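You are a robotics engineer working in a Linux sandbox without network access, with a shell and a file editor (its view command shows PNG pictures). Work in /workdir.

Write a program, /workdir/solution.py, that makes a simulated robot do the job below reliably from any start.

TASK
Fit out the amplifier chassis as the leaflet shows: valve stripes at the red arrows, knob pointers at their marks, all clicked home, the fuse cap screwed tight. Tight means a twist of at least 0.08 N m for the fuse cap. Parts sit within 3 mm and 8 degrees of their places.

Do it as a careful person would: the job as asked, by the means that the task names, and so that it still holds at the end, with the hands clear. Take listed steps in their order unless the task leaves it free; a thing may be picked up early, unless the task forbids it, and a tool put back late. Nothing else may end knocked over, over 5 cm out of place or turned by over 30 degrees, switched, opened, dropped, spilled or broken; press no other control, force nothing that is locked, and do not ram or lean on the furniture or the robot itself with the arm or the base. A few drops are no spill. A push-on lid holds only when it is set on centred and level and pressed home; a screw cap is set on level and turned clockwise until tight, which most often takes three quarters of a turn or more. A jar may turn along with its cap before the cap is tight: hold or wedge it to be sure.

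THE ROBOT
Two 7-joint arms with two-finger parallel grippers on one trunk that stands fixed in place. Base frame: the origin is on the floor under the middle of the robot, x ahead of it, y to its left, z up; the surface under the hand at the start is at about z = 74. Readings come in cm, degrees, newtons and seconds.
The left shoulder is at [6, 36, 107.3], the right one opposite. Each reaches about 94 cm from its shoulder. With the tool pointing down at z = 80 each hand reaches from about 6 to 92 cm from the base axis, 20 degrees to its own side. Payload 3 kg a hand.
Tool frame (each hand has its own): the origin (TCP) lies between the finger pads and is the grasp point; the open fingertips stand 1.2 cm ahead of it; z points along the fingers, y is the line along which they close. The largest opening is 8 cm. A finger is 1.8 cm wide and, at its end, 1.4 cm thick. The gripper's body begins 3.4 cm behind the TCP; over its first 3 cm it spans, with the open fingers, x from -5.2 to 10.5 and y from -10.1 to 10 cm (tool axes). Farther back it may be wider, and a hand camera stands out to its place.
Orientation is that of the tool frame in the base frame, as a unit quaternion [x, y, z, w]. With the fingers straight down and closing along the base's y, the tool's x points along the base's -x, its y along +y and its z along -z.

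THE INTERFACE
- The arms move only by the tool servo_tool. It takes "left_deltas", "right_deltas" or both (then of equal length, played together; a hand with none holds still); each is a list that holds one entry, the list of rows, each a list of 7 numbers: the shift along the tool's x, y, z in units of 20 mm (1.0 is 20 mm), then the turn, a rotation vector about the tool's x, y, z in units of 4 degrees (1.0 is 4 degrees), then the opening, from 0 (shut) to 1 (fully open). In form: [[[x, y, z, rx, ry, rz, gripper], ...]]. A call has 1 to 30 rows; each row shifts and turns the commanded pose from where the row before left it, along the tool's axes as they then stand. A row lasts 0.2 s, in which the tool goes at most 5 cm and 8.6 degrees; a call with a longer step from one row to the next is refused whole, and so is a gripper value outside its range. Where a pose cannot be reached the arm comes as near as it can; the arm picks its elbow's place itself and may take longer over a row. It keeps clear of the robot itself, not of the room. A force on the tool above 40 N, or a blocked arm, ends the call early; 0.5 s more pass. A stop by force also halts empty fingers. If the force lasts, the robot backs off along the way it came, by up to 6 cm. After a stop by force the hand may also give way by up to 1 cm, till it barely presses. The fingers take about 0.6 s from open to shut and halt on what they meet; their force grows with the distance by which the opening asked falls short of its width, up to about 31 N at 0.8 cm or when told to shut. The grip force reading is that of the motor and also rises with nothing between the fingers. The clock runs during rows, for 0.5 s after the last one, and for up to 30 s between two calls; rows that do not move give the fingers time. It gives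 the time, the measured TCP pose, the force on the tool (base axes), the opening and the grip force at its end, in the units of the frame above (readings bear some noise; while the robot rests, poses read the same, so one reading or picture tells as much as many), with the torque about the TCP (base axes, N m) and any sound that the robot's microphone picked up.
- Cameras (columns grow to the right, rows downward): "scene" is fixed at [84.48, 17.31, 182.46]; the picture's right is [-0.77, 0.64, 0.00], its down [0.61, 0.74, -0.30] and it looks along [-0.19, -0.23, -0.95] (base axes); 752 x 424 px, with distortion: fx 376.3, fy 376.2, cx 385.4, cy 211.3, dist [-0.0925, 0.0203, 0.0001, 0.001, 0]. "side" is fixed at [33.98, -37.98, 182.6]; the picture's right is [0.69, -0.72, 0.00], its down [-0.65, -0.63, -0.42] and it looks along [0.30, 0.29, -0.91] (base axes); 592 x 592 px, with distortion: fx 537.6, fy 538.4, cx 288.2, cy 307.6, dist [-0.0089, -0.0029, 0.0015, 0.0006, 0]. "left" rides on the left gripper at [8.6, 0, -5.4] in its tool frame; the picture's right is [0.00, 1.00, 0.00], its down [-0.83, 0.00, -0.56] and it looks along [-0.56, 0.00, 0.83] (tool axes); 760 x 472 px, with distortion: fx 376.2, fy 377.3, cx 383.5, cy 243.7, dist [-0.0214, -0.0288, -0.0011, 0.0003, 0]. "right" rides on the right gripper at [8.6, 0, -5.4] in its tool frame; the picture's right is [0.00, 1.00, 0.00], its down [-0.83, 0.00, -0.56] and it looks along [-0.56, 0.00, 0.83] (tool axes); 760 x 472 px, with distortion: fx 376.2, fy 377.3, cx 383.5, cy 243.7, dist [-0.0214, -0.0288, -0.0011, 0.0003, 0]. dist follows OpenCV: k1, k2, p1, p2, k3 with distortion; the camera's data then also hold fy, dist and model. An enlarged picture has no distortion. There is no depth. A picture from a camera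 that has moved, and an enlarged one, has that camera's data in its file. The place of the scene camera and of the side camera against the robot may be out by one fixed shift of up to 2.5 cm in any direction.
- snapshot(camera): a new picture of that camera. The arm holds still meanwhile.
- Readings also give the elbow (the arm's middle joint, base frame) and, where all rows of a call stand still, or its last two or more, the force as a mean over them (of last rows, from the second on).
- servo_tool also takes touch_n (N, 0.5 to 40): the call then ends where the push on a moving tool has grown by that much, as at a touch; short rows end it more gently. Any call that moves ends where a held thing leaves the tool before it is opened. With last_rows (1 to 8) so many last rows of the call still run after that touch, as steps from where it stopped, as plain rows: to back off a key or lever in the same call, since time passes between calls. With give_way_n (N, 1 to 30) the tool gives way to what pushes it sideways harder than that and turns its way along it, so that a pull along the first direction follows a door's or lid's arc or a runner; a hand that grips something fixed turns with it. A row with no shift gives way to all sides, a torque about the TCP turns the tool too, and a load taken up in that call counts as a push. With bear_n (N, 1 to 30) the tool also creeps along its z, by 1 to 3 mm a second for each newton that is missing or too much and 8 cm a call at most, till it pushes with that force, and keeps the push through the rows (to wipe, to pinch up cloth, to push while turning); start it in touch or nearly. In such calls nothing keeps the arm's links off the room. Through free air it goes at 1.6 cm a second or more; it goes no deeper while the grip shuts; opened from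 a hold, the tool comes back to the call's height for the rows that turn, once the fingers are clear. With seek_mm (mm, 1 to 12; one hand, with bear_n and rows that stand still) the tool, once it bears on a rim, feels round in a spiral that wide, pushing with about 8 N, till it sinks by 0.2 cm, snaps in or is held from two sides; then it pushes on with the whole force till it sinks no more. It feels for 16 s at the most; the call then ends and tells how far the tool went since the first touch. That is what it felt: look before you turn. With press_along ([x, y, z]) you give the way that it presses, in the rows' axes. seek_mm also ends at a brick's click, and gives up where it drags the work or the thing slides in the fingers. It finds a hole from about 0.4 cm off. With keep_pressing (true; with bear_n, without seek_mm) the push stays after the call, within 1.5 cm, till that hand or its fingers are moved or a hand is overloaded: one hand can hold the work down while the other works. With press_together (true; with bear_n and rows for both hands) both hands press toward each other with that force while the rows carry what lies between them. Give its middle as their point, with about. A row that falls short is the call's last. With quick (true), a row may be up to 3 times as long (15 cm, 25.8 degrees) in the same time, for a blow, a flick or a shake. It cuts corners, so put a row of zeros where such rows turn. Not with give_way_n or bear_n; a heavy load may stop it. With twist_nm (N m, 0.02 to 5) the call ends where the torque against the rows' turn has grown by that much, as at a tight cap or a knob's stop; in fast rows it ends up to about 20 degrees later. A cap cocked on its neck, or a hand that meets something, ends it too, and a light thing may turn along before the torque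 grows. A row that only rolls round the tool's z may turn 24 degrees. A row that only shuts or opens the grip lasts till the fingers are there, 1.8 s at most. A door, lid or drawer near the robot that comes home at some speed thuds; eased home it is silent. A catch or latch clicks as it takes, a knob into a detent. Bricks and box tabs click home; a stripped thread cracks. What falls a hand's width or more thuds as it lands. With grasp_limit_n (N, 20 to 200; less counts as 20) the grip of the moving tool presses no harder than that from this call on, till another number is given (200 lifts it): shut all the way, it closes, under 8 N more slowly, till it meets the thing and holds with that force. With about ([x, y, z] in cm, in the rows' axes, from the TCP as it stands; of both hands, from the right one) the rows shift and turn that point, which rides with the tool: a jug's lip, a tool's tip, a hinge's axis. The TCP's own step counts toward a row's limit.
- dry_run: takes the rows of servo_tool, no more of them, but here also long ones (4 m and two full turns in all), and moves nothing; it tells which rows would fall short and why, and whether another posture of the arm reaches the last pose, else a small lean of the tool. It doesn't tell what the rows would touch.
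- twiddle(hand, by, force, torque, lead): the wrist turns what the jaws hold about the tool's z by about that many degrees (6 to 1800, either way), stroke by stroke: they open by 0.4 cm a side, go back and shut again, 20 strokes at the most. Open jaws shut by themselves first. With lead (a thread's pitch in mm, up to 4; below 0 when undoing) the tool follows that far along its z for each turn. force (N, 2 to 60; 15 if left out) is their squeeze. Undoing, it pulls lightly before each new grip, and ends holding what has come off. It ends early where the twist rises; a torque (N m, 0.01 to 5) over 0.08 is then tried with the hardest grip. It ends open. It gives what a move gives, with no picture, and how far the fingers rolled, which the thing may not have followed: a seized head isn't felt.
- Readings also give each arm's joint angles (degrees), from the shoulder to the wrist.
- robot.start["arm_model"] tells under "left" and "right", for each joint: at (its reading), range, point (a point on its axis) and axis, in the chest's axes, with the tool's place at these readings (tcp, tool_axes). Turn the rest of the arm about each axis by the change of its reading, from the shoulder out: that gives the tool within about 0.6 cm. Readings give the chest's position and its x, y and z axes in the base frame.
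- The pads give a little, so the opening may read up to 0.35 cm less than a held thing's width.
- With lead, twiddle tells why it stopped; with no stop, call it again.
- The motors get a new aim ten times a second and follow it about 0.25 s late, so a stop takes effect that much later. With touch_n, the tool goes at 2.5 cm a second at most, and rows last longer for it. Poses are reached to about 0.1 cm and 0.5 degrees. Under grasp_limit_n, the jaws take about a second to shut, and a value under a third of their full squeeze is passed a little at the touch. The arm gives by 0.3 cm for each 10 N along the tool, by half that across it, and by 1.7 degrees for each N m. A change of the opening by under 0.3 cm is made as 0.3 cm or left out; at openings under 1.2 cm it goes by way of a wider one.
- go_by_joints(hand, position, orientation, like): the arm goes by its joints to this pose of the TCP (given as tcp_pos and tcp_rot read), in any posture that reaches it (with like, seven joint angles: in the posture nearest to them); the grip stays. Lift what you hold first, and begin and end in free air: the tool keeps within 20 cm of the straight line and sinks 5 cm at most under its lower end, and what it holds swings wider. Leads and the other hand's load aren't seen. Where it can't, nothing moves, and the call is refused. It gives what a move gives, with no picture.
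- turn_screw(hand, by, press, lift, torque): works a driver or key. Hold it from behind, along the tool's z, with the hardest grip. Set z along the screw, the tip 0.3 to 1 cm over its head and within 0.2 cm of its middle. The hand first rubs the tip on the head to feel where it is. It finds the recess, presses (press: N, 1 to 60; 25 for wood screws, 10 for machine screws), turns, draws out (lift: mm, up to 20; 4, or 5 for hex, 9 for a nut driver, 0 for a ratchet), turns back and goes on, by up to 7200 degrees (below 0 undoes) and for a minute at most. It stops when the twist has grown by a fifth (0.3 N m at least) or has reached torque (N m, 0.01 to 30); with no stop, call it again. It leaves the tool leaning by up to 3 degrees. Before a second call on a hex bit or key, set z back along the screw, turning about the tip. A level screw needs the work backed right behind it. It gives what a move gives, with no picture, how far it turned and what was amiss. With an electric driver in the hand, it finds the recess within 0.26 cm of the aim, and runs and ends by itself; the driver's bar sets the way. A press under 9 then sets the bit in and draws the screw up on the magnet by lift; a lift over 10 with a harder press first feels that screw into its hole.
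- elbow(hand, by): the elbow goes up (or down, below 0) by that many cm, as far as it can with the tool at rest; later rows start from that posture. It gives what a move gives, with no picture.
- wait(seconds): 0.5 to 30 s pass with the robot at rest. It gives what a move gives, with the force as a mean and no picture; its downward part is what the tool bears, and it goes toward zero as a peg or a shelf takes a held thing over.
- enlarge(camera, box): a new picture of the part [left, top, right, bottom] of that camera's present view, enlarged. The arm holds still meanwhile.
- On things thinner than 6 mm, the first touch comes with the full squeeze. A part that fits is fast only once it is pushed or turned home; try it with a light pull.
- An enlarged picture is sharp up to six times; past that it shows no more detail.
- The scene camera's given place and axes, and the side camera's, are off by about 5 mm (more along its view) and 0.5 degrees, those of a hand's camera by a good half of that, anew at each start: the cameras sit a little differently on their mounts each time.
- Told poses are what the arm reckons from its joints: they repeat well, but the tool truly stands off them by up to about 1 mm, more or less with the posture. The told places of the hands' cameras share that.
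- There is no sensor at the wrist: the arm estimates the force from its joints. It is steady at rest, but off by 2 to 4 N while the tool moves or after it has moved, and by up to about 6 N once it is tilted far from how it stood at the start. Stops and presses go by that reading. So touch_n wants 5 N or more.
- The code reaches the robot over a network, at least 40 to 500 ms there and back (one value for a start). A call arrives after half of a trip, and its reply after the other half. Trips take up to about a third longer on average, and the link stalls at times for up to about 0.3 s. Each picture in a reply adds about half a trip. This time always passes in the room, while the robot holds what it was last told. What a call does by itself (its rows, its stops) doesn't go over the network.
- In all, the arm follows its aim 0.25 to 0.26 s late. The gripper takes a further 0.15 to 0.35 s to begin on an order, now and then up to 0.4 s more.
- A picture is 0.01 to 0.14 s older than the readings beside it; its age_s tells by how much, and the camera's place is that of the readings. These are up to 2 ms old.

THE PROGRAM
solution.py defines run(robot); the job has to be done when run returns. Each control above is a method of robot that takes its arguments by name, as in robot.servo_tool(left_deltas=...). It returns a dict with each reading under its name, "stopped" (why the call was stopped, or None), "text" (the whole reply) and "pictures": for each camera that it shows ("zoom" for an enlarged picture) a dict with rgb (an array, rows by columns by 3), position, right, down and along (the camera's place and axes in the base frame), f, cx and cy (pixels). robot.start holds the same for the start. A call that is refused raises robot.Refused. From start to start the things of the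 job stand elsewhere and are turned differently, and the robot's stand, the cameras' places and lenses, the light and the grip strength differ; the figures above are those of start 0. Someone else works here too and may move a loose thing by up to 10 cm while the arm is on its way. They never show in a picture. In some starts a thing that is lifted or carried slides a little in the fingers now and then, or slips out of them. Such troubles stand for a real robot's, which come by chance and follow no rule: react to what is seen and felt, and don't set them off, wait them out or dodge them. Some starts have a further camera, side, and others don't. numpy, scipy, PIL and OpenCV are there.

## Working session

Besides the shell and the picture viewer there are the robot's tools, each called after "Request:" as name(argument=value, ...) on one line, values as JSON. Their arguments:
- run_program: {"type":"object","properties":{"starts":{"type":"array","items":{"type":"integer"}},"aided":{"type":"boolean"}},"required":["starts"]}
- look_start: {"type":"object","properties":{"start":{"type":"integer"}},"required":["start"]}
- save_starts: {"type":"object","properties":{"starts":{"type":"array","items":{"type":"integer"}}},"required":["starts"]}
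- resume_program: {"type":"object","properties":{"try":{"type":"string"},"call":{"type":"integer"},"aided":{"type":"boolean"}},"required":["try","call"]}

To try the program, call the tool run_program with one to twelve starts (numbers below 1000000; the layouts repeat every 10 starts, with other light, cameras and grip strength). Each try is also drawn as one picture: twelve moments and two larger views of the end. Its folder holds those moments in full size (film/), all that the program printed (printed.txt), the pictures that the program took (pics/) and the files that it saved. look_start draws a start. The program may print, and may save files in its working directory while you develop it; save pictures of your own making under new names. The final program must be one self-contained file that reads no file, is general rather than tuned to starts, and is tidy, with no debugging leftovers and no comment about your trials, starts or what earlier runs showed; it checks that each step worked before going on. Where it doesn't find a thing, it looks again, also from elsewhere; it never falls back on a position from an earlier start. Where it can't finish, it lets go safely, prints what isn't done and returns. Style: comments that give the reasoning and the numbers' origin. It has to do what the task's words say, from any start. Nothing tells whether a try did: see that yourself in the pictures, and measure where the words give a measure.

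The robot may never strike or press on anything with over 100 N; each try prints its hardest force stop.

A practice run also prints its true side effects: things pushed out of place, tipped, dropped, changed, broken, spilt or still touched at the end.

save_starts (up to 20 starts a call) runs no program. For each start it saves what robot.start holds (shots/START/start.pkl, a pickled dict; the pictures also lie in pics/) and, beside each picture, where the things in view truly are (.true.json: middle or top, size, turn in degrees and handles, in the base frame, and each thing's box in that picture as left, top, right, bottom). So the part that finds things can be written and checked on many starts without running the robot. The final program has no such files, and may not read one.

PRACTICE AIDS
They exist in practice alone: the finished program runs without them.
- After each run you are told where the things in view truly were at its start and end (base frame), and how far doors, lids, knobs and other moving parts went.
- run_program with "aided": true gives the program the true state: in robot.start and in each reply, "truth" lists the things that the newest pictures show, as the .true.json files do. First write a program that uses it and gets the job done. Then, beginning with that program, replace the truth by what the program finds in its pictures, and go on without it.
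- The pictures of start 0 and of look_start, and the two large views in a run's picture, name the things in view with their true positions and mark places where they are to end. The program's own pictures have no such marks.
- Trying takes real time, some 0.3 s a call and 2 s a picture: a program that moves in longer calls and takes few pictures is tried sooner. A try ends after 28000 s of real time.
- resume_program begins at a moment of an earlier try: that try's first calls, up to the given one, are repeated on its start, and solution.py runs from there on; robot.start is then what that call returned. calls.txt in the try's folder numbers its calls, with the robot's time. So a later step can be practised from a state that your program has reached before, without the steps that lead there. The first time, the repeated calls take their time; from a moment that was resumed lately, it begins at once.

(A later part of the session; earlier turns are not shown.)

```bash
cd /workdir && cat src/50_arm.py src/70_scout.py
```

```text
# ---------------------------------------------------------------------------------------------
# An arm with its hand and camera
# ---------------------------------------------------------------------------------------------

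class Mishap(Exception):
    """A step didn't work out.  With a place, things there may not be as they were thought to be."""

    def __init__(self, why, place=None):
        super().__init__(why)
        self.place = place


class Moved(Mishap):
    """The chassis has been moved."""


class Missing(Mishap):
    """No part of a kind that is needed has been found."""


class Stuck(Mishap):
    """The hands can't get at a part."""


def lost(part, why):
    """The mishap of a part that isn't where it was thought to be."""
    part.seat, part.fast = None, False
    return Mishap(f"the {part.kind.name} {why}", part.place)


def finger_points():
    """The skin of the finger on the +y side, from its pad; it thickens towards the hand."""
    points = []
    for z in (1.2, 0.7, 0.1, -0.6, -1.4, -2.3, -3.2):
        thick = np.interp(z, [-2.3, 1.2], [2.6, 1.4])
        points += [grid([-0.95, 0.95], [0.0, thick / 2, thick], [z]), grid([-0.32, 0.32], [0.0, thick], [z])]
    return np.concatenate(points)


def body_points():
    """The skin of the gripper's body, the box on its back, the camera with its bracket and the wrist."""
    across = np.linspace(-10.1, 10.1, 17)
    points = [grid([-2.1, -0.7, 0.7, 2.1], across, [-3.4]), grid([-5.2, -3.8], [-1.7, 0.0, 1.7], [-4.9, -6.6, -8.3])]
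    points += [grid([-half, half], across, [z]) for z, half in ((-4.8, 2.3), (-6.3, 2.5), (-8.0, 2.8), (-10.0, 3.2))]
    points += [grid([x], [-2.2, -0.7, 0.7, 2.2], [z]) for x, z in
               ((4.5, -8.6), (6.0, -7.8), (7.6, -6.6), (8.6, -5.6), (9.7, -5.2), (10.6, -6.2), (11.3, -7.3), (9.5, -9.0))]
    return np.concatenate(points + [circle(0, 0, z, 4.7, 14)[:, :3] for z in (-11.0, -13.5, -16.0)])


FINGER, BODY = finger_points(), body_points()
BOWL = np.concatenate([circle(0, 0, -np.cos(a), np.sin(a), n)[:, :3] for a, n in ((0.0, 1), (0.6, 7), (1.2, 11))])


def fingers(openings):
    """The skins of both fingers in the tool's frame, for one opening or for each of several."""
    one = FINGER + np.multiply.outer(openings, [0.0, 0.5, 0.0])[..., None, :]
    return np.concatenate([one, one * [1, -1, 1]], axis=-2)


class Arm:
    def __init__(self, robot, side):
        self.robot, self.side, self.reply = robot, side, robot.start
        self.sign = 1.0 if side == "left" else -1.0
        self.shoulder = np.add(robot.start["chest position"], robot.start["arm_model"][side]["point"][0])
        camera = robot.start["pictures"][side]
        told = frame(np.transpose([camera[k] for k in ("right", "down", "along")]), camera["position"])
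        self.lens = np.linalg.inv(self.tool) @ told
        self.f, self.centre = camera["f"], np.array([camera["cx"], camera["cy"]])
        self.size = np.array(camera["rgb"].shape[1::-1])
        self.mount, self.white = np.eye(4), np.ones(3)  # the camera's errors; calibrate() sets them
        self.aperture = 8.0                             # the opening asked
        self.load, self.hold = None, None               # the part in the fingers, and its pose in the tool's frame
        self.home = frame(DOWN, self.shoulder + [32.0, 12.0 * self.sign, 0.0])  # clear of the other arm's work

    @property
    def tool(self):
        return frame(Rotation.from_quat(self.reply[self.side + "_tcp_rot"]).as_matrix(), self.reply[self.side + "_tcp_pos"])

    @property
    def opening(self):
        return self.reply[self.side + "_opening"]

    @property
    def wound(self):
        """Whether joints 1 and 3, which line up when the upper arm is upright, have turned far against each other."""
        return abs(self.reply[self.side + "_joint angles"][2]) > 80.0

    def is_at(self, pose):
        error = np.linalg.inv(pose) @ self.tool
        return norm(place_of(error)) < 0.25 and np.degrees(Rotation.from_matrix(error[:3, :3]).magnitude()) < 1.5

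    def heard(self, sound):
        return any(sound in line for line in self.reply["text"].splitlines() if "heard" in line)

    # ---- what it can reach

    def posture(self, poses):
        """The strain (infinite out of reach) and the skin of the wrist for these poses of the tool.

        The lengths and ranges are those of robot.start["arm_model"]: upper arm 32.66, forearm 39.28
        with a kink of 12.1 degrees, and the last joint's axis 8.8 from the wrist, 20.7 behind the
        TCP.  The elbow is taken to stand upright over the line from shoulder to wrist.
        """
        along, x = axis_of(poses), poses[..., :3, 0]
        flange = place_of(poses) - 20.7 * along
        forearm = unit(flange - self.shoulder)
        for _ in range(8):
            back = unit(dot(forearm, along)[..., None] * along - forearm)
            wrist = flange + 8.8 * back
            reach, out = norm(wrist - self.shoulder), unit((wrist - self.shoulder) * [1, 1, 0])
            bend = np.arccos(np.clip((reach ** 2 + 39.28 ** 2 - 32.66 ** 2) / (2 * reach * 39.28), -1, 1))
            pitch = (np.arccos((wrist - self.shoulder)[..., 2] / reach) + bend + np.radians(12.1))[..., None]
            forearm = np.sin(pitch) * out + np.cos(pitch) * UP
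        left = np.cross(along, back)
        roll, flex = angle_between(left, np.cross(UP, out)), angle_between(forearm, along)
        twist = wrap(self.sign * np.degrees(np.arctan2(-dot(np.cross(back, x), along), dot(back, x))) + 45.0)
        # Each of these runs from 0, where it is easy, to 1 at a limit that leaves some room to spare.
        strains = np.stack([(reach - 66.0) / 5.8, (32.0 - reach) / 8.0, (roll - 50.0) / 50.0, (35.0 - flex) / 20.0,
                            (flex - 130.0) / 30.0, (np.abs(twist) - 110.0) / 40.0,
                            (-self.sign * poses[..., 1, 3] - 8.0) / 16.0]).clip(0.0)
        strain = np.where(strains.max(0) < 1.0, np.square(strains).sum(0), np.inf)
        joints = np.stack([wrist, wrist + 8.0 * left, wrist + 7.0 * left - 11.0 * forearm, flange], axis=-2)
        return strain, (joints[..., None, :] + 5.8 * BOWL).reshape(joints.shape[:-2] + (-1, 3))

    def between(self, start, goal, stride):
        """Poses from one to another, turning the way round that the last joint's range allows."""
        ends = []
        for pose in (start, goal):
            lean = swing(-UP, axis_of(pose))
            yaw = bearing((turn(-lean) @ pose[:3, :3] @ DOWN)[:, 0])
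            middle = bearing(place_of(pose) - self.shoulder) - 45.0 * self.sign
            ends.append(np.r_[place_of(pose), lean, middle + wrap(yaw - middle)])
        way = ends[1] - ends[0]
        degrees = min(8.0, 3.0 * stride)  # a row may turn by 8.6 degrees
        steps = np.linspace(*ends, int(max(norm(way[:3]) / stride, (norm(way[3:6]) + abs(way[6])) / degrees)) + 2)
        return frame(turn(steps[:, 3:6]) @ yawed(steps[:, 6]) @ DOWN, steps[:, :3])

    # ---- moving

    def follow(self, poses, **how):
        """Go through these poses from the first one on.  Tells why the arm stopped early, if it did."""
        steps = np.linalg.inv(poses[:-1]) @ poses[1:]
        rows = np.c_[place_of(steps) / 2.0, Rotation.from_matrix(steps[:, :3, :3]).as_rotvec(degrees=True) / 4.0,
                     np.full(len(steps), self.aperture / 8.0)]
        for first in range(0, len(rows), 30):
            self.reply = self.robot.servo_tool(**{self.side + "_deltas": [rows[first:first + 30].tolist()]}, **how)
            self.check_load()
            if self.reply["stopped"]:
                break
        return self.reply["stopped"]

    def check_load(self):
        if self.load and (self.opening < self.load.kind.radius or "left the tool" in (self.reply["stopped"] or "")):
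            part, self.load = self.load, None
            part.pose = self.tool @ self.hold
            raise lost(part, "slipped out of the fingers")

    def glide(self, goal, stride=3.0, **how):
        return self.follow(self.between(self.tool, goal, stride), **how)

    def unwind(self):
        """Rise well above the bench and go home by the joints, into the posture of the start."""
        self.glide(shifted(self.tool, max(102.0 - self.tool[2, 3], 0.0) * UP), 2.0)
        for _ in range(2):
            try:
                self.reply = self.robot.go_by_joints(hand=self.side, position=place_of(self.home).tolist(),
                                                     orientation=Rotation.from_matrix(self.home[:3, :3]).as_quat().tolist(),
                                                     like=self.robot.start[self.side + "_joint angles"])
                return self.check_load()
            except self.robot.Refused:
                self.glide(self.home)

    def grip(self, aperture):
        self.aperture = aperture
        self.follow(np.array([self.tool] * 2))

    # ---- looking

    def viewpoints(self, target, azimuth, slant, distance):
        """Poses of the tool from which the camera looks at a point along these headings and slants."""
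        axes = yawed(azimuth) @ turn(np.outer(20.0 - slant, [0, 1, 0])) @ DOWN  # 20 degrees in, the fingers are out of the way
        ray = heading(azimuth) * np.sin(np.radians(slant))[:, None] - np.outer(np.cos(np.radians(slant)), UP)
        return frame(axes, target - distance[:, None] * ray - axes @ place_of(self.lens))

    def picture(self, target, width):
        """An enlarged picture that is about that many cm wide at a point."""
        x, y, depth = carry(np.linalg.inv(self.tool @ self.lens), [target])[0]
        half = self.size / 2 * np.clip(width * self.f / depth / self.size[0], 1 / 6, 1)
        middle = np.clip(self.centre + self.f * np.array([x, y]) / depth, half, self.size - half)
        reply = self.robot.enlarge(camera=self.side, box=[int(v) for v in np.r_[middle - half, middle + half]])
        view = View(reply["pictures"]["zoom"], self, target)
        for finger in np.split(fingers(self.opening + 0.1), 2):
            view.hide(carry(view.tool, finger * [1.15, 1.0, 1.0] + 0.1 * UP))
        return view


# ---------------------------------------------------------------------------------------------
# Getting about and looking.  One arm works at a time; the other waits at its home.
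# ---------------------------------------------------------------------------------------------

TABLE = np.array([68.0, 0.0, 74.0])      # a point on the table, in the middle of what both arms reach


def seen_from(arm, target, azimuth, slant):
    """A liking for lines of sight with that slant, that far to the side of the one from the shoulder."""
    wish = np.cos(np.radians(slant)) * UP - np.sin(np.radians(slant)) * heading(bearing(target - arm.shoulder) + azimuth)
    return lambda rays: -angle_between(rays, wish) / 6.0


def unlike(views, part):
    """A liking for lines of sight that add most to the views taken of a part, and show its ends if it lies.

    A picture tells only in which plane through the eye the part's axis lies, so these planes should cross.
    """
    axis, taken = axis_of(part.pose), [place_of(view.camera) - part.place for view in views]
    ends = 4.0 * (part.kind.topsy and part.tilt > 45.0)

    def liking(rays):
        news = [angle_between(rays, ray).clip(0.0, 65.0) / 28.0 + 3.0 * norm(np.cross(unit(np.cross(axis, rays)), unit(np.cross(axis, ray))))
                for ray in taken]
        return np.min(news or [0.0], axis=0) - np.abs(angle_between(rays, UP) - 36.0) / 20.0 + ends * np.abs(rays @ axis).clip(0.0, 0.55)
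    return liking


class Scout:
    def __init__(self, robot):
        self.arms = [Arm(robot, "left"), Arm(robot, "right")]
        # Until the chassis is found, this stands for things of any height that may be on the table.
        self.bench = Bench(frame(place=TABLE + (MAT_HEIGHT + CHASSIS_HEIGHT) * UP))
        self.bench.fixed += 13.0

    def travel(self, arm, goal):
        room = Room(self.bench, arm.load)
        for mover, pose in [(other, other.home) for other in self.arms if other is not arm] + [(arm, goal)]:
            for attempt in range(4):  # a row that falls short is a call's last
                if mover.is_at(pose):
                    break
                if mover.wound or attempt == 2:
                    mover.unwind()
                if why := mover.follow(room.route(mover, pose)):
                    raise Mishap(f"the {mover.side} arm was stopped on its way: {why}", place_of(mover.tool))
        if not arm.is_at(goal):
            raise Mishap(f"the {arm.side} arm doesn't reach {place_of(goal).round()}")

    def look(self, arms, target, width, distance, liking, part=None):
        """A picture of a point, or of the part there, from the best place that a hand can get to."""
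        room = Room(self.bench, part)
        azimuth, slant, farther = grid(np.arange(0, 360, 15), np.arange(8, 58, 7), [0, 5, 10]).T
        choices = []
        for arm in arms:
            tools = arm.viewpoints(target, azimuth, slant, distance + farther)
            eyes = place_of(tools @ arm.lens)
            way = norm(place_of(tools) - place_of(arm.tool)) / 40.0 + angle_between(tools[:, :3, 0], arm.tool[:3, 0]) / 180.0
            costs = 2.0 * arm.posture(tools)[0] + 0.15 * farther + way - liking(unit(eyes - target))
            if part:
                costs += 6.0 * room.hidden(part.kind.hull(part.pose)[::5], eyes)
            costs[room.shortfall(arm, tools) > -1.0] = np.inf
            choices.append((costs.min(), arm, tools[costs.argmin()]))
        cost, arm, tool = min(choices, key=lambda choice: choice[0])
        if np.isinf(cost):
            return []
        self.travel(arm, tool)
        return [arm.picture(target, width)]

    def arm_for(self, point):
        return min(self.arms, key=lambda arm: norm(point - arm.shoulder))

    def locate(self):
        """Find the chassis in wide pictures; then fit it, and the cameras' mounts, in close ones."""
        for azimuth, arm in itertools.product((0.0, 40.0, -40.0), self.arms):
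            target = TABLE + [0.0, 8.0 * arm.sign, 5.0]
            chassis = find_chassis(self.look([arm], target, 200.0, 42.0, seen_from(arm, target, azimuth, 25.0)), TABLE)
            if chassis is None:
                continue
            self.bench.move_chassis(chassis)
            views = []
            for arm in sorted(self.arms, key=lambda other: other is not arm):
                target = place_of(chassis) + [0.0, 4.0 * arm.sign, 0.0]
                # Only views from different distances tell an error along the camera's axis from one of height.
                for side, slant, distance in ((65, 36, 21), (0, 8, 42), (0, 45, 32), (-65, 36, 21)):
                    views += self.look([arm], target, 30.0, distance, seen_from(arm, target, side, slant))
            for view in views:
                self.bench.mask(view)
            chassis = calibrate(views, chassis, self.arms)
            if all(sight_chassis(view, chassis) is not None for view in views):
                return self.bench.move_chassis(chassis)
        raise Mishap("the chassis is nowhere to be seen")

    def survey(self, slant=22.0):
        """Picture the table around the chassis, patch by patch and from two sides, and map it."""
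        middle, views, wide = place_of(self.bench.chassis), [], []
        for arm in sorted(self.arms, key=lambda arm: arm.is_at(arm.home)):
            patches = [(-21, 9), (-21, 27), (-21, 44), (-4, 44), (-4, 27), (13, 27), (13, 44)]
            targets = [middle + [x, y * arm.sign, -3.8] for x, y in patches]
            for side, order in ((45.0, targets), (-45.0, targets[::-1])):
                for target in order:
                    views += self.look([arm], target, 36.0, 38.0, seen_from(arm, target, side, slant))
            target = middle + [0.0, 12.0 * arm.sign, 0.0]
            wide += self.look([arm], target, 200.0, 42.0, seen_from(arm, target, 0.0, slant + 3.0))
        self.bench.find_furniture(views + wide)
        self.bench.find_anew(views, middle + [-4.0, 0.0, 0.0], (27.0, 55.0))

    def search_near(self, point):
        """Look around a point for the parts that are missing, also on the chassis."""
        target, arm, views = np.r_[point[:2], self.bench.supports()[cells_of(point)] + 1.0], self.arm_for(point), []
        for side, slant in ((60, 29), (0, 8), (0, 36), (-60, 29)):
            views += self.look([arm], target, 42.0, 36.0, seen_from(arm, target, side, slant))
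        self.bench.find_anew(views, target, (14.7, 14.7))

    def study(self, part, views=()):
        """Look at a part closely, from more sides until its pose and its right end are sure and its mark is read."""
        kind, views = part.kind, list(views)
        part.marked, sure = False, False
        for count in range(2, 6):
            for _ in range(count - len(views)):
                views += self.look(self.arms, part.place, kind.length + 8.0, 20.0, unlike(views, part), part)
            for view in views:
                self.bench.mask(view, part)
            flips = (0.0, 180.0) if kind.topsy and not part.seat else (0.0,)
            poses = np.array([polish(views, kind, part.pose @ frame(turn([flip, 0.0, 0.0]))) for flip in flips])
            scores = agreement(views, kind.shape, poses)
            sure = scores.max() > SURE and (part.seat or self.bench.possible(kind, poses)[scores.argmax()])
            if sure:
                self.bench.put(part, self.bench.settle(views, kind, poses[scores.argmax()]))
                if len(flips) > 1 and np.ptp(scores) < 0.06 or count == 2 and scores.max() < SURE + 0.25:
                    continue
                if not kind.mark or part.tilt > 45.0:
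                    break
                if (pose := read_mark(views, kind, part.pose)) is not None:
                    part.pose, part.marked = pose, True
                    break
            elif count > 2:
                break
        if not sure:
            raise lost(part, "isn't where it was")
```

```bash
cd /workdir && cat src/60_plan.py; cat dev/devtail.py; cat build.sh; cat dev/log.sh; cat dev/sub.py
```

```text
# ---------------------------------------------------------------------------------------------
# Planning.  The hand comes to each part and leaves it straight up and down, so a height map of
# the bench tells which poses are free.
# ---------------------------------------------------------------------------------------------

SPINS = np.arange(0.0, 360.0, 10.0)
MARGINS = (0.12, 0.5, 0.9, 1.4, 2.0)                # room kept around things, from tight to ample
CRAMP = np.array([np.inf, 6.0, 2.5, 1.0, 0.0])      # the cost of having none, the least, ... of that room
DETOUR = 8.0                                        # the cost of putting a part down on the way
AWKWARD = 10.0                                      # the cost from which it may pay to roll a part before taking it
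EASY = np.array([52.0, 0.0, 74.0])                  # a point that both hands reach in nearly any pose
ASTRIDE = 0.65                                      # the fingers are this many of its radii higher while they roll it


@dataclass
class Grasps:
    """All the ways to take a kind of part."""
    poses: np.ndarray        # of the tool in the part's frame, by spin about its axis and by grasp
    widths: np.ndarray
    openings: np.ndarray     # of the fingers as they come and go
    costs: np.ndarray
    risks: np.ndarray        # costs for each cm that the part is carried


@lru_cache(maxsize=None)
def grasps_of(kind):
    """The fingers close across the part, pitched from its top (0) to its foot (180), or on its ends."""
    found = []
    pitches = np.r_[np.arange(0.0, 61.0, 7.5), np.arange(75.0, 166.0, 15.0)]
    line_of_touch = np.arange(kind.body[-1][0], kind.length - 0.5 * bool(kind.shape.dome), 0.05)
    for pitch, station in itertools.product(np.r_[pitches, -pitches[1:], 180.0], kind.stations):
        if abs(pitch) > 90.0 and kind.topsy:
            station = kind.length - station
        axes, radius = turn([0.0, pitch, 0.0]) @ DOWN, kind.body[-1][2]
        cos, sin = np.abs(heading(pitch)[:2])
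        # The bite is how far the axis passes ahead of the TCP.  For a lying part it follows from
        # how far the pad's leading corner (0.95 aside, 1.2 ahead) may dig past the axis.
        digs = np.array([radius - 0.2, 0.3] + [0.08, -0.1] * bool(cos < 0.01) if sin > 0.4 else [])
        for bite in np.unique(np.r_[0.0, 0.5, 1.2 - (digs - 0.95 * cos) / max(sin, 0.4)].clip(0.0).round(2)):
            tcp = station * UP - bite * axes[:, 2]
            x, _, z = ((np.outer(line_of_touch, UP) - tcp) @ axes).T
            touch = 0.05 * np.sum((np.abs(x) < 0.95) & (z > -0.7) & (z < (1.35 if cos < 0.01 else 1.25)))
            dig = (1.2 - bite) * sin + 0.95 * cos
            if touch >= min(0.7, 1.2 * radius):
                cost = 2.5 * max(1.9 - touch, 0.0) + 12.0 * max(0.6 - dig, 0.0) + 0.4 * bite
                # At the limit of reach it takes finer steps of spin to get at a lying part.
                found += [(frame(yawed(spin)) @ frame(axes, tcp - kind.length / 2 * UP), 2 * radius, cost, 0.04 + max(0.3 - dig, 0.0))
                          for spin in ((0.0, 3.3, 6.7) if dig < 0.1 else (0.0,))]
    if 3.0 < kind.length < 7.0 and kind.radius > 0.5:
        # Taken by its ends it still holds when the pads come somewhat askew or off its middle.
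        ways = [(skew, roll, 0.0) for skew in (0.0, 10.0, -10.0, 18.0, -18.0) for roll in (0.0, 6.0, -6.0)]
        ways += [(skew, 0.0, aside) for skew in (0.0, 7.0, -7.0) for aside in (0.45, -0.45)]
        for side, (skew, roll, aside), bite in itertools.product((90.0, -90.0), ways, (0.3, 0.6)):
            axes = turn([0.0, 90.0, 0.0]) @ DOWN @ yawed(side + skew) @ turn([roll, 0.0, 0.0])
            cost = 4.0 + bite + 0.03 * skew ** 2 + 0.2 * abs(roll) + 4.0 * abs(aside)
            found.append((frame(axes, axes @ [aside, 0.0, -bite]), kind.length, cost, 0.04))
    poses, widths, costs, risks = (np.array(column * 2) for column in zip(*found))
    snug = np.arange(len(poses)) >= len(found)  # each grasp with 1 cm to spare on each side, and with 0.4
    return Grasps(frame(yawed(SPINS))[:, None] @ poses, widths, np.minimum(widths + np.where(snug, 0.8, 2.0), 8.0), costs + 1.5 * snug, risks)


class Room:
    """The free space over the bench, with one part left out: the one that is to be moved."""

    def __init__(self, bench, *without):
        self.bench, self.heights = bench, np.maximum(bench.fixed, bench.supports(fittings=True))
        for part in bench.parts:
            if part not in without:
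                raise_over(self.heights, part.kind, part.pose)
        things = (self.heights > bench.ground + 0.05).astype(np.float32)
        discs = [cv2.getStructuringElement(cv2.MORPH_ELLIPSE, (2 * round(margin / CELL) + 1,) * 2) for margin in MARGINS]
        self.grown = np.dstack([cv2.dilate(self.heights + 0.4 * (margin - 0.2) * things, disc) + 0.04 for margin, disc in zip(MARGINS, discs)])
        # If nothing else will do, a fingertip may come down until it touches a holder.
        self.grown[..., 0] -= 0.25 * (np.abs(self.grown[..., 0] - bench.table - MAT_HEIGHT - HOLDER_HEIGHT) < 0.1)

    def cramp(self, points, rank, itself):
        """How many of the margins each set of points keeps; the body's rank is one above the fingers'."""
        cells, z = cells_of(points), points[..., 2]
        room = np.min(z[..., None] - self.grown[..., rank:rank + 4][cells], axis=-2)
        return np.sum(room > rank * np.array([0.1, 0.4, 0.7, 1.0]), axis=-1) * np.all(itself[cells] < z - 0.4 * rank, axis=-1)

    def costs(self, arms, tools, openings, kind=None, pose=None):
        """For each arm the cost of each pose of the tool, around a part of some kind at some pose."""
        itself = np.zeros(MAP_SIZE, np.float32)
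        if kind:
            raise_over(itself, kind, pose)
        shape, openings = tools.shape[:-2], np.broadcast_to(openings, tools.shape[:-2]).ravel()
        tools = tools.reshape(-1, 4, 4).astype(np.float32)
        lean, roll = angle_between(axis_of(tools), -UP), np.abs(angle_between(tools[:, :3, 1], UP) - 90.0)
        live = np.flatnonzero((lean < 61.0) & (roll < 31.0))
        kept = self.cramp(carry(tools[live], fingers(openings[live]).astype(np.float32)), 0, itself)
        live, kept = live[kept > 0], kept[kept > 0]
        kept = np.minimum(kept, self.cramp(carry(tools[live], BODY.astype(np.float32)), 1, itself))
        live, kept = live[kept > 0], kept[kept > 0]
        costs = np.full((len(arms), len(tools)), np.inf)
        for row, arm in zip(costs, arms) if len(live) else ():
            strain, wrist = arm.posture(tools[live])
            strain = np.maximum(strain, arm.posture(shifted(tools[live], 7.0 * UP))[0])
            row[live] = CRAMP[np.minimum(kept, self.cramp(wrist, 1, itself))] + 3.0 * strain + (lean[live] / 30.0) ** 2 + (roll[live] / 10.0) ** 2
        return costs.reshape((len(arms),) + shape)

    def table(self, arms, kind, pose):
        """The costs by arm, spin and grasp for taking a part at a pose, or for leaving it there."""
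        grasps = grasps_of(kind)
        return self.costs(arms, pose @ grasps.poses, grasps.openings, kind, pose) + grasps.costs / 2

    def shortfall(self, arm, tools, load=True):
        """By how much each pose of the tool lies too low for a passage with what the hand holds."""
        points = np.r_[fingers(arm.opening), fingers(max(arm.aperture, arm.opening)), BODY]
        if arm.load and load:
            points = np.r_[points, arm.load.kind.hull(arm.hold)]
        points = np.concatenate([carry(tools, points), arm.posture(tools)[1]], axis=-2)
        return (self.grown[..., -1][cells_of(points)] + 1.0 - points[..., 2]).max(-1)

    def hidden(self, points, eyes):
        """For each eye the share of these points that something hides from it."""
        rays = points[:, None] + unit(eyes[:, None] - points)[:, :, None] * np.arange(1.0, 14.0)[:, None]
        return np.mean(np.any(rays[..., 2] < self.heights[cells_of(rays)], axis=-1), axis=-1)

    def route(self, arm, goal):
        """Straight up, across as low as is safe (a part that slips then falls least), and straight down."""
        direct = arm.between(arm.tool, goal, 1.0)
        needed = direct[:, 2, 3] + self.shortfall(arm, direct).clip(0.0)
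        needed = ndimage.maximum_filter1d(needed, 7)  # the arm lags and so cuts corners
        ridge = np.minimum(np.maximum.accumulate(needed), np.maximum.accumulate(needed[::-1])[::-1])
        ridge = np.max(ridge[:, None] - 0.7 * np.abs(np.subtract.outer(*[np.arange(len(ridge))] * 2)), axis=0)
        across = shifted(direct, np.outer(ridge - direct[:, 2, 3], UP))
        across = across[np.unique(np.r_[0:len(across):2, len(across) - 1])]
        return np.concatenate([arm.between(direct[0], across[0], 2.0), across, arm.between(across[-1], goal, 2.0)])

    def open_spots(self, places, shunned=None):
        """Open spots on the bare, level table or mat: near these places, and where both arms reach well.

        They lie out of a hand's way from a shunned place.
        """
        bench, anchors = self.bench, [*places, *(EASY + [0.0, y, 0.0] for y in (0.0, 20.0, -20.0))]
        free = CELL * cv2.distanceTransform(((self.heights <= bench.ground) & bench.bare).astype(np.uint8), cv2.DIST_L2, 3)
        level = cv2.morphologyEx(bench.ground, cv2.MORPH_GRADIENT, np.ones((25, 25))) == 0
        cells = np.argwhere(level & (free > 4.0))
        spots = np.c_[CORNER + CELL * cells, bench.ground[tuple(cells.T)]]
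        merit, chosen = np.minimum(free[tuple(cells.T)], 11.0), []
        if shunned is not None:
            merit = merit - 40.0 * (norm(spots - shunned) < 16.0)
        for anchor in anchors if len(spots) else ():
            chosen.append(spots[np.argmax(merit - 0.35 * norm((spots - anchor)[:, :2]))])
            merit = merit - 20.0 * (norm(spots - chosen[-1]) < 5.0)
        return chosen

    def rest_for(self, arm):
        """The best pose in which an arm can leave what it holds, as it holds it; None if there is none."""
        kind, pose = arm.load.kind, arm.tool @ arm.hold
        along, goals = axis_of(pose), []
        ways = [(unit(along * [1, 1, 0] + 1e-6), kind.radius), (UP, kind.length / 2)] + [(-UP, kind.length / 2)] * kind.topsy
        for spot, (axis, height) in itertools.product(self.open_spots([place_of(pose)] * 2), ways):
            goals.append(frame(turn(swing(along, axis)) @ pose[:3, :3], spot + height * UP))
        choices = []
        for goal in goals:
            spun = frame(yawed(SPINS) @ goal[:3, :3], place_of(goal))
            costs = self.costs([arm], spun @ np.linalg.inv(arm.hold), min(arm.opening + 2.0, 8.0))[0]
            choices.append((costs.min() + 0.1 * norm(place_of(goal) - place_of(pose)), spun[costs.argmin()]))
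        cost, goal = min(choices, key=lambda choice: choice[0], default=(np.inf, None))
        return goal if np.isfinite(cost) else None


@dataclass
class Move:
    """An arm takes a part with the tool at one pose and lets go of it with the tool at another."""
    cost: float
    arm: Arm
    pose: np.ndarray         # of the part as it is taken
    roll: np.ndarray         # the way that the open fingers have to roll it before that
    start: np.ndarray
    end: np.ndarray
    width: float
    opening: float
    seat: Seat = None        # None where the part is only put down


class Planner:
    """Finds the next move that brings a part nearer to its seat."""

    def __init__(self, bench, arms, part, seat, *ignored):
        self.arms, self.part, self.kind, self.seat = arms, part, part.kind, seat
        self.room, self.grasps = Room(bench, part, *ignored), grasps_of(part.kind)
        self.pose, self.roll, self.shunned = part.pose, np.zeros(3), None
        if part.tilt > 45.0:  # spin its frame so that some grasps come from straight above
            self.pose = part.pose @ frame(yawed(bearing(part.pose[2, :3])))
        self.keyed = bool(self.kind.mark) and part.marked and part.tilt <= 45.0
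        self.taking = self.room.table(arms, self.kind, self.pose)
        if part.tilt > 45.0 and self.taking.min() > AWKWARD:
            rolls = np.outer(np.outer([1, -1], np.arange(0.6, 2.8, 0.3)), unit(np.cross(axis_of(part.pose), UP)))
            self.taking, self.roll = min([(self.taking, self.roll), *((self.rolled(roll), roll) for roll in rolls)], key=lambda way: way[0].min())
            self.pose = shifted(self.pose, self.roll)

    def rolled(self, roll):
        """The costs of taking a lying part where the open fingers, astride its upper half, can roll it."""
        pose = shifted(self.pose, roll)
        hull = self.kind.hull(pose)
        if np.any(self.room.heights[cells_of(hull)] > hull[:, 2] + 0.2):
            return self.taking + np.inf
        astride = shifted(self.pose @ self.grasps.poses, ASTRIDE * self.kind.radius * UP)
        costs = np.maximum(self.room.table(self.arms, self.kind, pose), self.room.costs(self.arms, astride, self.grasps.openings))
        return np.where(self.grasps.widths != self.kind.length, costs + 3.0 + norm(roll), np.inf)

    def effort(self):
        """A rough cost, for choosing among parts of one kind."""
        return self.taking.min() + DETOUR * (self.part.tilt > 6.0)

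    @cached_property
    def seating(self):
        pose = self.seat.pose(self.room.bench.chassis)
        costs = self.room.table(self.arms, self.kind, pose)
        eyes = place_of(pose @ self.grasps.poses @ self.arms[0].lens) + 2.5 * UP  # the camera should see the part on its way in
        costs += 5.0 * self.room.hidden(carry(pose, [self.kind.length / 2 * UP]), eyes.reshape(-1, 3)).reshape(costs.shape[1:])
        lean = angle_between(axis_of(self.grasps.poses[0]), -UP)
        if self.kind is FUSE_CAP:  # it is screwed on about the tool's own axis, to and fro by 50 degrees
            return ndimage.maximum_filter1d(np.where(lean < 1.0, costs, np.inf), 11, axis=1, mode="wrap")
        return costs + (lean / 12.0) ** 2

    @cached_property
    def spots(self):
        return self.room.open_spots([self.part.place, place_of(self.seat.pose(self.room.bench.chassis))], self.shunned)

    @cached_property
    def stands(self):
        """The part upright on each open spot, with the costs there."""
        poses = [frame(place=spot + self.kind.length / 2 * UP) for spot in self.spots if self.kind.shape.stands]
        return [(pose, self.room.table(self.arms, self.kind, pose)) for pose in poses]

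    def move(self, pose, leaving, later, seat=None):
        """The best move to a pose.  later: the cost of the rest, for each spin that the part may get there."""
        spins = range(len(SPINS)) if np.ndim(later) else [0]
        going = self.taking + self.grasps.risks * norm(place_of(pose) - self.part.place)
        totals = np.array([going + np.roll(leaving, -k, axis=1) + np.ravel(later)[k] for k in spins], np.float32)
        k, arm, spin, grasp = np.unravel_index(totals.argmin(), totals.shape)
        start, end = self.pose @ self.grasps.poses[spin, grasp], pose @ self.grasps.poses[(spin + k) % len(SPINS), grasp]
        return Move(totals.min(), self.arms[arm], shifted(self.part.pose, self.roll),
                    self.roll, start, end, self.grasps.widths[grasp], self.grasps.openings[grasp], seat)

    def home(self):
        """Straight to the seat.  A part that lies or leans is not known well enough for that."""
        if self.part.tilt > 6.0 and self.kind.shape.stands or self.kind.mark and not self.keyed:
            return []
        return [self.move(self.seat.pose(self.room.bench.chassis), self.seating, 0.0 if self.keyed else np.zeros(len(SPINS)), self.seat)]

    def upright(self):
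        """To stand on an open spot from which either arm can take it to the seat."""
        moves = []
        for pose, costs in self.stands:
            later = np.array([np.min(np.roll(costs, -k, axis=1) + self.seating) for k in range(len(SPINS))])
            later = later if self.keyed else np.full(len(SPINS), later.min())
            moves.append(self.move(pose, costs, DETOUR + later + 0.04 * norm(place_of(pose) - place_of(self.seat.pose(self.room.bench.chassis)))))
        return moves

    def lying(self):
        """To lie on an open spot, turned so that it can be stood up from there."""
        onward = np.min([costs.min(1) for _, costs in self.stands] or [self.seating.min(1)], axis=0)
        moves = []
        for spot, along in itertools.product(self.spots[::2], heading(np.arange(0.0, 360.0, 60.0))):
            pose = frame(np.transpose([UP, np.cross(along, UP), along]), spot + self.kind.radius * UP)
            costs = self.room.table(self.arms, self.kind, pose)
            moves.append(self.move(pose, costs, np.full(len(SPINS), 2 * DETOUR + 5.0 + np.min(costs.min(1) + onward))))
        return moves

    def away_from(self, place):
        self.shunned = place
        return self.best(self.upright, self.lying)

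    def best(self, *stages):
        """The cheapest move, or None.  Detours are only worked out where they may pay."""
        moves = []
        for rank, stage in enumerate(stages or (self.home, self.upright, self.lying)):
            if np.isfinite(self.taking.min()) and all(move.cost > rank * DETOUR + self.taking.min() + 4.0 for move in moves):
                moves += [move for move in stage() if np.isfinite(move.cost)]
        return min(moves, key=lambda move: move.cost, default=None)


# ================= DEV =================
import time, pickle, traceback, os
np.set_printoptions(precision=2, suppress=True, linewidth=220)
class Spy:
    def __init__(s, robot): s.r = robot; s.start = robot.start; s.Refused = robot.Refused; s.n = 0; s.clock = 0; s.truth = robot.start.get('truth')
    def __getattr__(s, name):
        f = getattr(s.r, name)
        def call(**kw):
            r = f(**kw); s.n += 1; s.clock = r.get('clock', s.clock); s.truth = r.get('truth') or s.truth
            if name != 'enlarge':
                side = kw.get('hand') or ('left' if 'left_deltas' in kw else 'right')
                extra = [l[:200] for l in r['text'].split('\n') if l and not l.startswith(('left_', 'right_', 'chest', 'clock', 'left joints', 'right joints'))]
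                how = {k: v for k, v in kw.items() if 'deltas' not in k and k != 'press_along'}
                if extra or how or VERBOSE: print(f'    #{s.n} t={s.clock:.0f} {side[0]} {how or ""} p={r[side + "_tcp_pos"]} F={r[side + "_ft_force"]} o={r[side + "_opening"]} g={r[side + "_grip_force"]}', *extra, flush=True)
            return r
        return call
VERBOSE = False
SPY = None
def desc(pose): return f'{place_of(pose)} tilt {angle_between(axis_of(pose), UP):.1f}/{bearing(axis_of(pose)):.0f} spin {bearing(pose[:3, 0]):.1f}'
def wrap_method(cls, name, before=None, after=None):
    f = getattr(cls, name) if cls else globals()[name]
    def g(*a, **k):
        if before: before(*a, **k)
        r = f(*a, **k)
        if after: after(r, *a, **k)
        return r
    setattr(cls, name, g) if cls else globals().__setitem__(name, g)
def overlay(v, items, name):
    im = np.ascontiguousarray((255 * (v.rgb[:, :, ::-1] / 255.) ** 0.8).astype(np.uint8)); im[v.clear == 0] = im[v.clear == 0] * 0.6
    for shape, pose, c in items:
        X, T, w = v.outline(shape, pose[None])
        for u in v.project(X[0][w[0] > 0]):
            if abs(u).max() < 3000: cv2.circle(im, (int(u[0] * 16), int(u[1] * 16)), 22, c, -1, cv2.LINE_AA, 4)
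    cv2.imwrite(f'o{SPY.n:04d}_{name}.jpg', im)
def near_truth(place):
    t = min(SPY.truth or [], key=lambda t: norm(place - t['centre']), default=None)
    return f"| truth {t['name']} {t['centre']} tilt {t.get('tilt')} yaw {t.get('yaw')}" if t and norm(place - t['centre']) < 2 else ''
LAST = {}
def _pic(v, arm, *a): LAST['view'] = v; LAST.setdefault('views', []).append(v); del LAST['views'][:-7]
wrap_method(Arm, 'picture', after=_pic)
def keep(v, name, **more):
    pickle.dump(dict(side=v.arm.side, tool=v.tool, mount=v.arm.mount, white=v.arm.white, told=v.told, f=v.f, centre=v.centre, scale=v.scale, opening=v.arm.opening, n=SPY.n, truth=SPY.truth, **more), open(f'k{SPY.n:04d}_{name}.pkl', 'wb'))
def _held(pose, view, kind, guess):
    sc = agreement([view], kind.shape, pose[None])[0]
    d = np.linalg.inv(view.tool) @ pose; g = np.linalg.inv(view.tool) @ guess
    print(f'  held #{SPY.n} score {sc:.2f} shift {place_of(d) - place_of(g)} spin {wrap(bearing((np.linalg.inv(guess) @ pose)[:3, 0])):.1f} at {place_of(pose)}', near_truth(place_of(pose)))
    overlay(view, [(kind.shape, guess, (0, 0, 255)), (kind.shape, pose, (0, 255, 0))], 'held')
    keep(view, 'held', kind=kind.name, guess=guess)
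wrap_method(None, 'fit_held', after=_held)
def _sight(pose, view, ch):
    wire = CHASSIS.wire[view.shows(carry(ch, CHASSIS.wire[:, :3]))]
    print(f'  chassis #{SPY.n} n {len(wire)}', None if pose is None else (place_of(pose) - place_of(ch), round(float(agreement([view], Flat([wire]), pose[None])[0]), 2) if len(wire) else 0))
    if pose is None: overlay(view, [(CHASSIS, ch, (0, 0, 255))], 'chassis')
wrap_method(None, 'sight_chassis', after=_sight)
def _study0(job, part, views=()): LAST['n'] = SPY.n; LAST['pose'] = part.pose; LAST['k'] = LAST['views'][-1] if LAST.get('views') else None; LAST['given'] = list(views)
def _study(r, job, part, views=()):
    V = LAST['views']; V = LAST['given'] + V[(V.index(LAST['k']) + 1 if LAST['k'] in V else 0):]
    sc, fl = agreement(V, part.kind.shape, np.array([part.pose, part.pose @ frame(turn([180.0, 0, 0]))]))
    print(f'  study #{LAST["n"]}-{SPY.n} {part.kind.name} views {len(V)} score {sc:.2f}{f"/{fl:.2f}" if part.kind.topsy else ""} {desc(part.pose)} marked {part.marked} moved {part.place - place_of(LAST["pose"])}',
          f'off seat {part.place - place_of(part.seat.pose(job.bench.chassis))}' if part.seat else '', near_truth(part.place))
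    if sc < 0.6:
        for i, v in enumerate(V): overlay(v, [(part.kind.shape, part.pose, (0, 255, 0))], f'study{i}')
wrap_method(Scout, 'study', _study0, _study)
def _appr(job, part, m):
    lean = lambda T: angle_between(axis_of(T), -UP)
    print(f'  move #{SPY.n} {m.arm.side} cost {m.cost:.1f} lean {lean(m.start):.0f}/{lean(m.end):.0f} w {m.width:.1f} op {m.opening:.1f} from {place_of(m.start)} to {place_of(m.end)}', 'SEAT' if m.seat else '', f'ROLL {m.roll}' if m.roll.any() else '')
wrap_method(Job, 'approach', _appr, lambda *a: _ref(*a))
_bf = best_fit
def best_fit(views, shape, guesses, prior, reaches, tolerance=0.12):
    r = _bf(views, shape, guesses, prior, reaches, tolerance)
    if reaches == (0.3, 0.2, 0.12) and len(views) == 1:
        print(f'  hover #{SPY.n} score {r[1]:.2f} shift {place_of(r[0]) - place_of(guesses[0])}')
        if r[1] < 0.6: overlay(views[0], [(shape, r[0], (0, 255, 0))], 'hover')
    return r
class Abort(Exception): pass
def _fitted(r, job, seat):
    LAST['job'] = job
    if not job.is_done(seat):
        LAST['failed'] = LAST.get('failed', 0) + 1; print('SEAT FAILED', SEATS.index(seat))
        if LAST['failed'] > ABORT[0]: raise Abort
def _rec(job, m):
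    LAST['job'] = job; LAST['troubles'] = LAST.get('troubles', 0) + 1
    if LAST['troubles'] > ABORT[1] or time.time() - T0 > ABORT[2]: raise Abort
ABORT = [1, 14, 4200]
wrap_method(Job, 'recover', _rec)
def dump_bench(b, name): pickle.dump((b.chassis, [(p.kind.name, p.pose) for p in b.parts], b.ground, b.fixed, b.bare, [(HOLDERS.index(h), p) for h, p in b.holders], b.leaflet), open(name, "wb"))
wrap_method(Job, "recover", lambda job, m: isinstance(m, Stuck) and dump_bench(job.bench, f"world_{SPY.n}.pkl"))
wrap_method(Arm, 'unwind', lambda arm: print(f'  unwind #{SPY.n} {arm.side}', arm.reply[arm.side + '_joint angles']))
def _press(r, job, arm, tool, seat): print(f'  press #{SPY.n} ok {r} above {arm.tool[2, 3] - tool[2, 3]:.2f} off {(place_of(arm.tool) - place_of(tool))[:2]}')
wrap_method(Job, 'press', after=_press)
def _ref(r, job, part, m):
    print(f'  gripped #{SPY.n} o={m.arm.opening} hold {place_of(m.arm.hold)}')
wrap_method(Job, 'fit', lambda job, seat: job.is_done(seat) or print(f'=== {SEATS.index(seat)} {seat.kind.name} #{SPY.n} t={SPY.clock:.0f} real={time.time() - T0:.0f}', flush=True),
            _fitted)
def _anew(r, b, *a):
    print(f'found {len(b.parts)} #{SPY.n} t={SPY.clock:.0f} real={time.time() - T0:.0f} chassis {desc(b.chassis)} holders {len(b.holders)}')
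    for p in b.parts:
        if not p.seat: print('     ', p.kind.name, desc(p.pose), near_truth(p.place))
wrap_method(Bench, 'find_anew', after=_anew)
RESULT = []
_run = run
def run(robot):
    global SPY, T0
    SPY, T0 = Spy(robot), time.time()
    try: (globals().get('experiment') or _run)(SPY)
    except Abort: print('ABORTED')
    except Exception: print(traceback.format_exc())
    job = LAST.get('job')
    print('RESULT', job and ''.join('+' if job.is_done(s) else '-' for s in SEATS), 'troubles', LAST.get('troubles', 0), f't={SPY.clock:.0f} real={time.time() - T0:.0f} calls={SPY.n}')
#!/bin/bash
# build.sh [final | experiment file]
cd /workdir
if [ "$1" = final ]; then cat src/[0-9]*.py > solution.py; else cat src/[0-9]*.py dev/devtail.py $1 > solution.py; fi
python3 -m py_compile solution.py && wc -l solution.py
#!/bin/bash
# log.sh run [from to]  - condensed log
grep -v "^      [a-z]" runs/$1/printed.txt | sed 's/ stops so far: [0-9]*, the hardest at [0-9]* N//' | grep -v "^    #.*g=[0-9.]*$" | sed 's/stopped in row 5 (.* hand): it sank and bears again.*/SANK/; s/the [a-z]* tool went since the first touch/went/; s/stopped in row [0-9]* (.* hand): the force on the tool changed by as much.*/TOUCH/; s/{.seek_mm.: \([0-9.]*\), .bear_n.: \([0-9.]*\)}/seek\1,\2/; s/| truth [a-z ]*/| /; s/; the commanded pose.*//; s/array//; s/hand out of reach, approached as far as the arm can/REACH/; s/  */ /g; s/ marked False//' | cut -c1-${W:-210} | awk -v a=${2:-0} -v b=${3:-99999} '{ if (match($0,/#[0-9]+/)) n=substr($0,RSTART+1,RLENGTH-1)+0; if (n>=a && n<=b) print }'
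def sub(p,*pairs):
    s=open('/workdir/'+p).read()
    for a,b in pairs:
        assert s.count(a)==1,(p,a,s.count(a))
        s=s.replace(a,b)
    open('/workdir/'+p,'w').write(s)
def between(p,a,b,new):
    s=open('/workdir/'+p).read(); assert s.count(a)==1,(a,s.count(a)); i=s.index(a); j=s.index(b,i) if b else len(s)
    open('/workdir/'+p,'w').write(s[:i]+new+s[j:])
```

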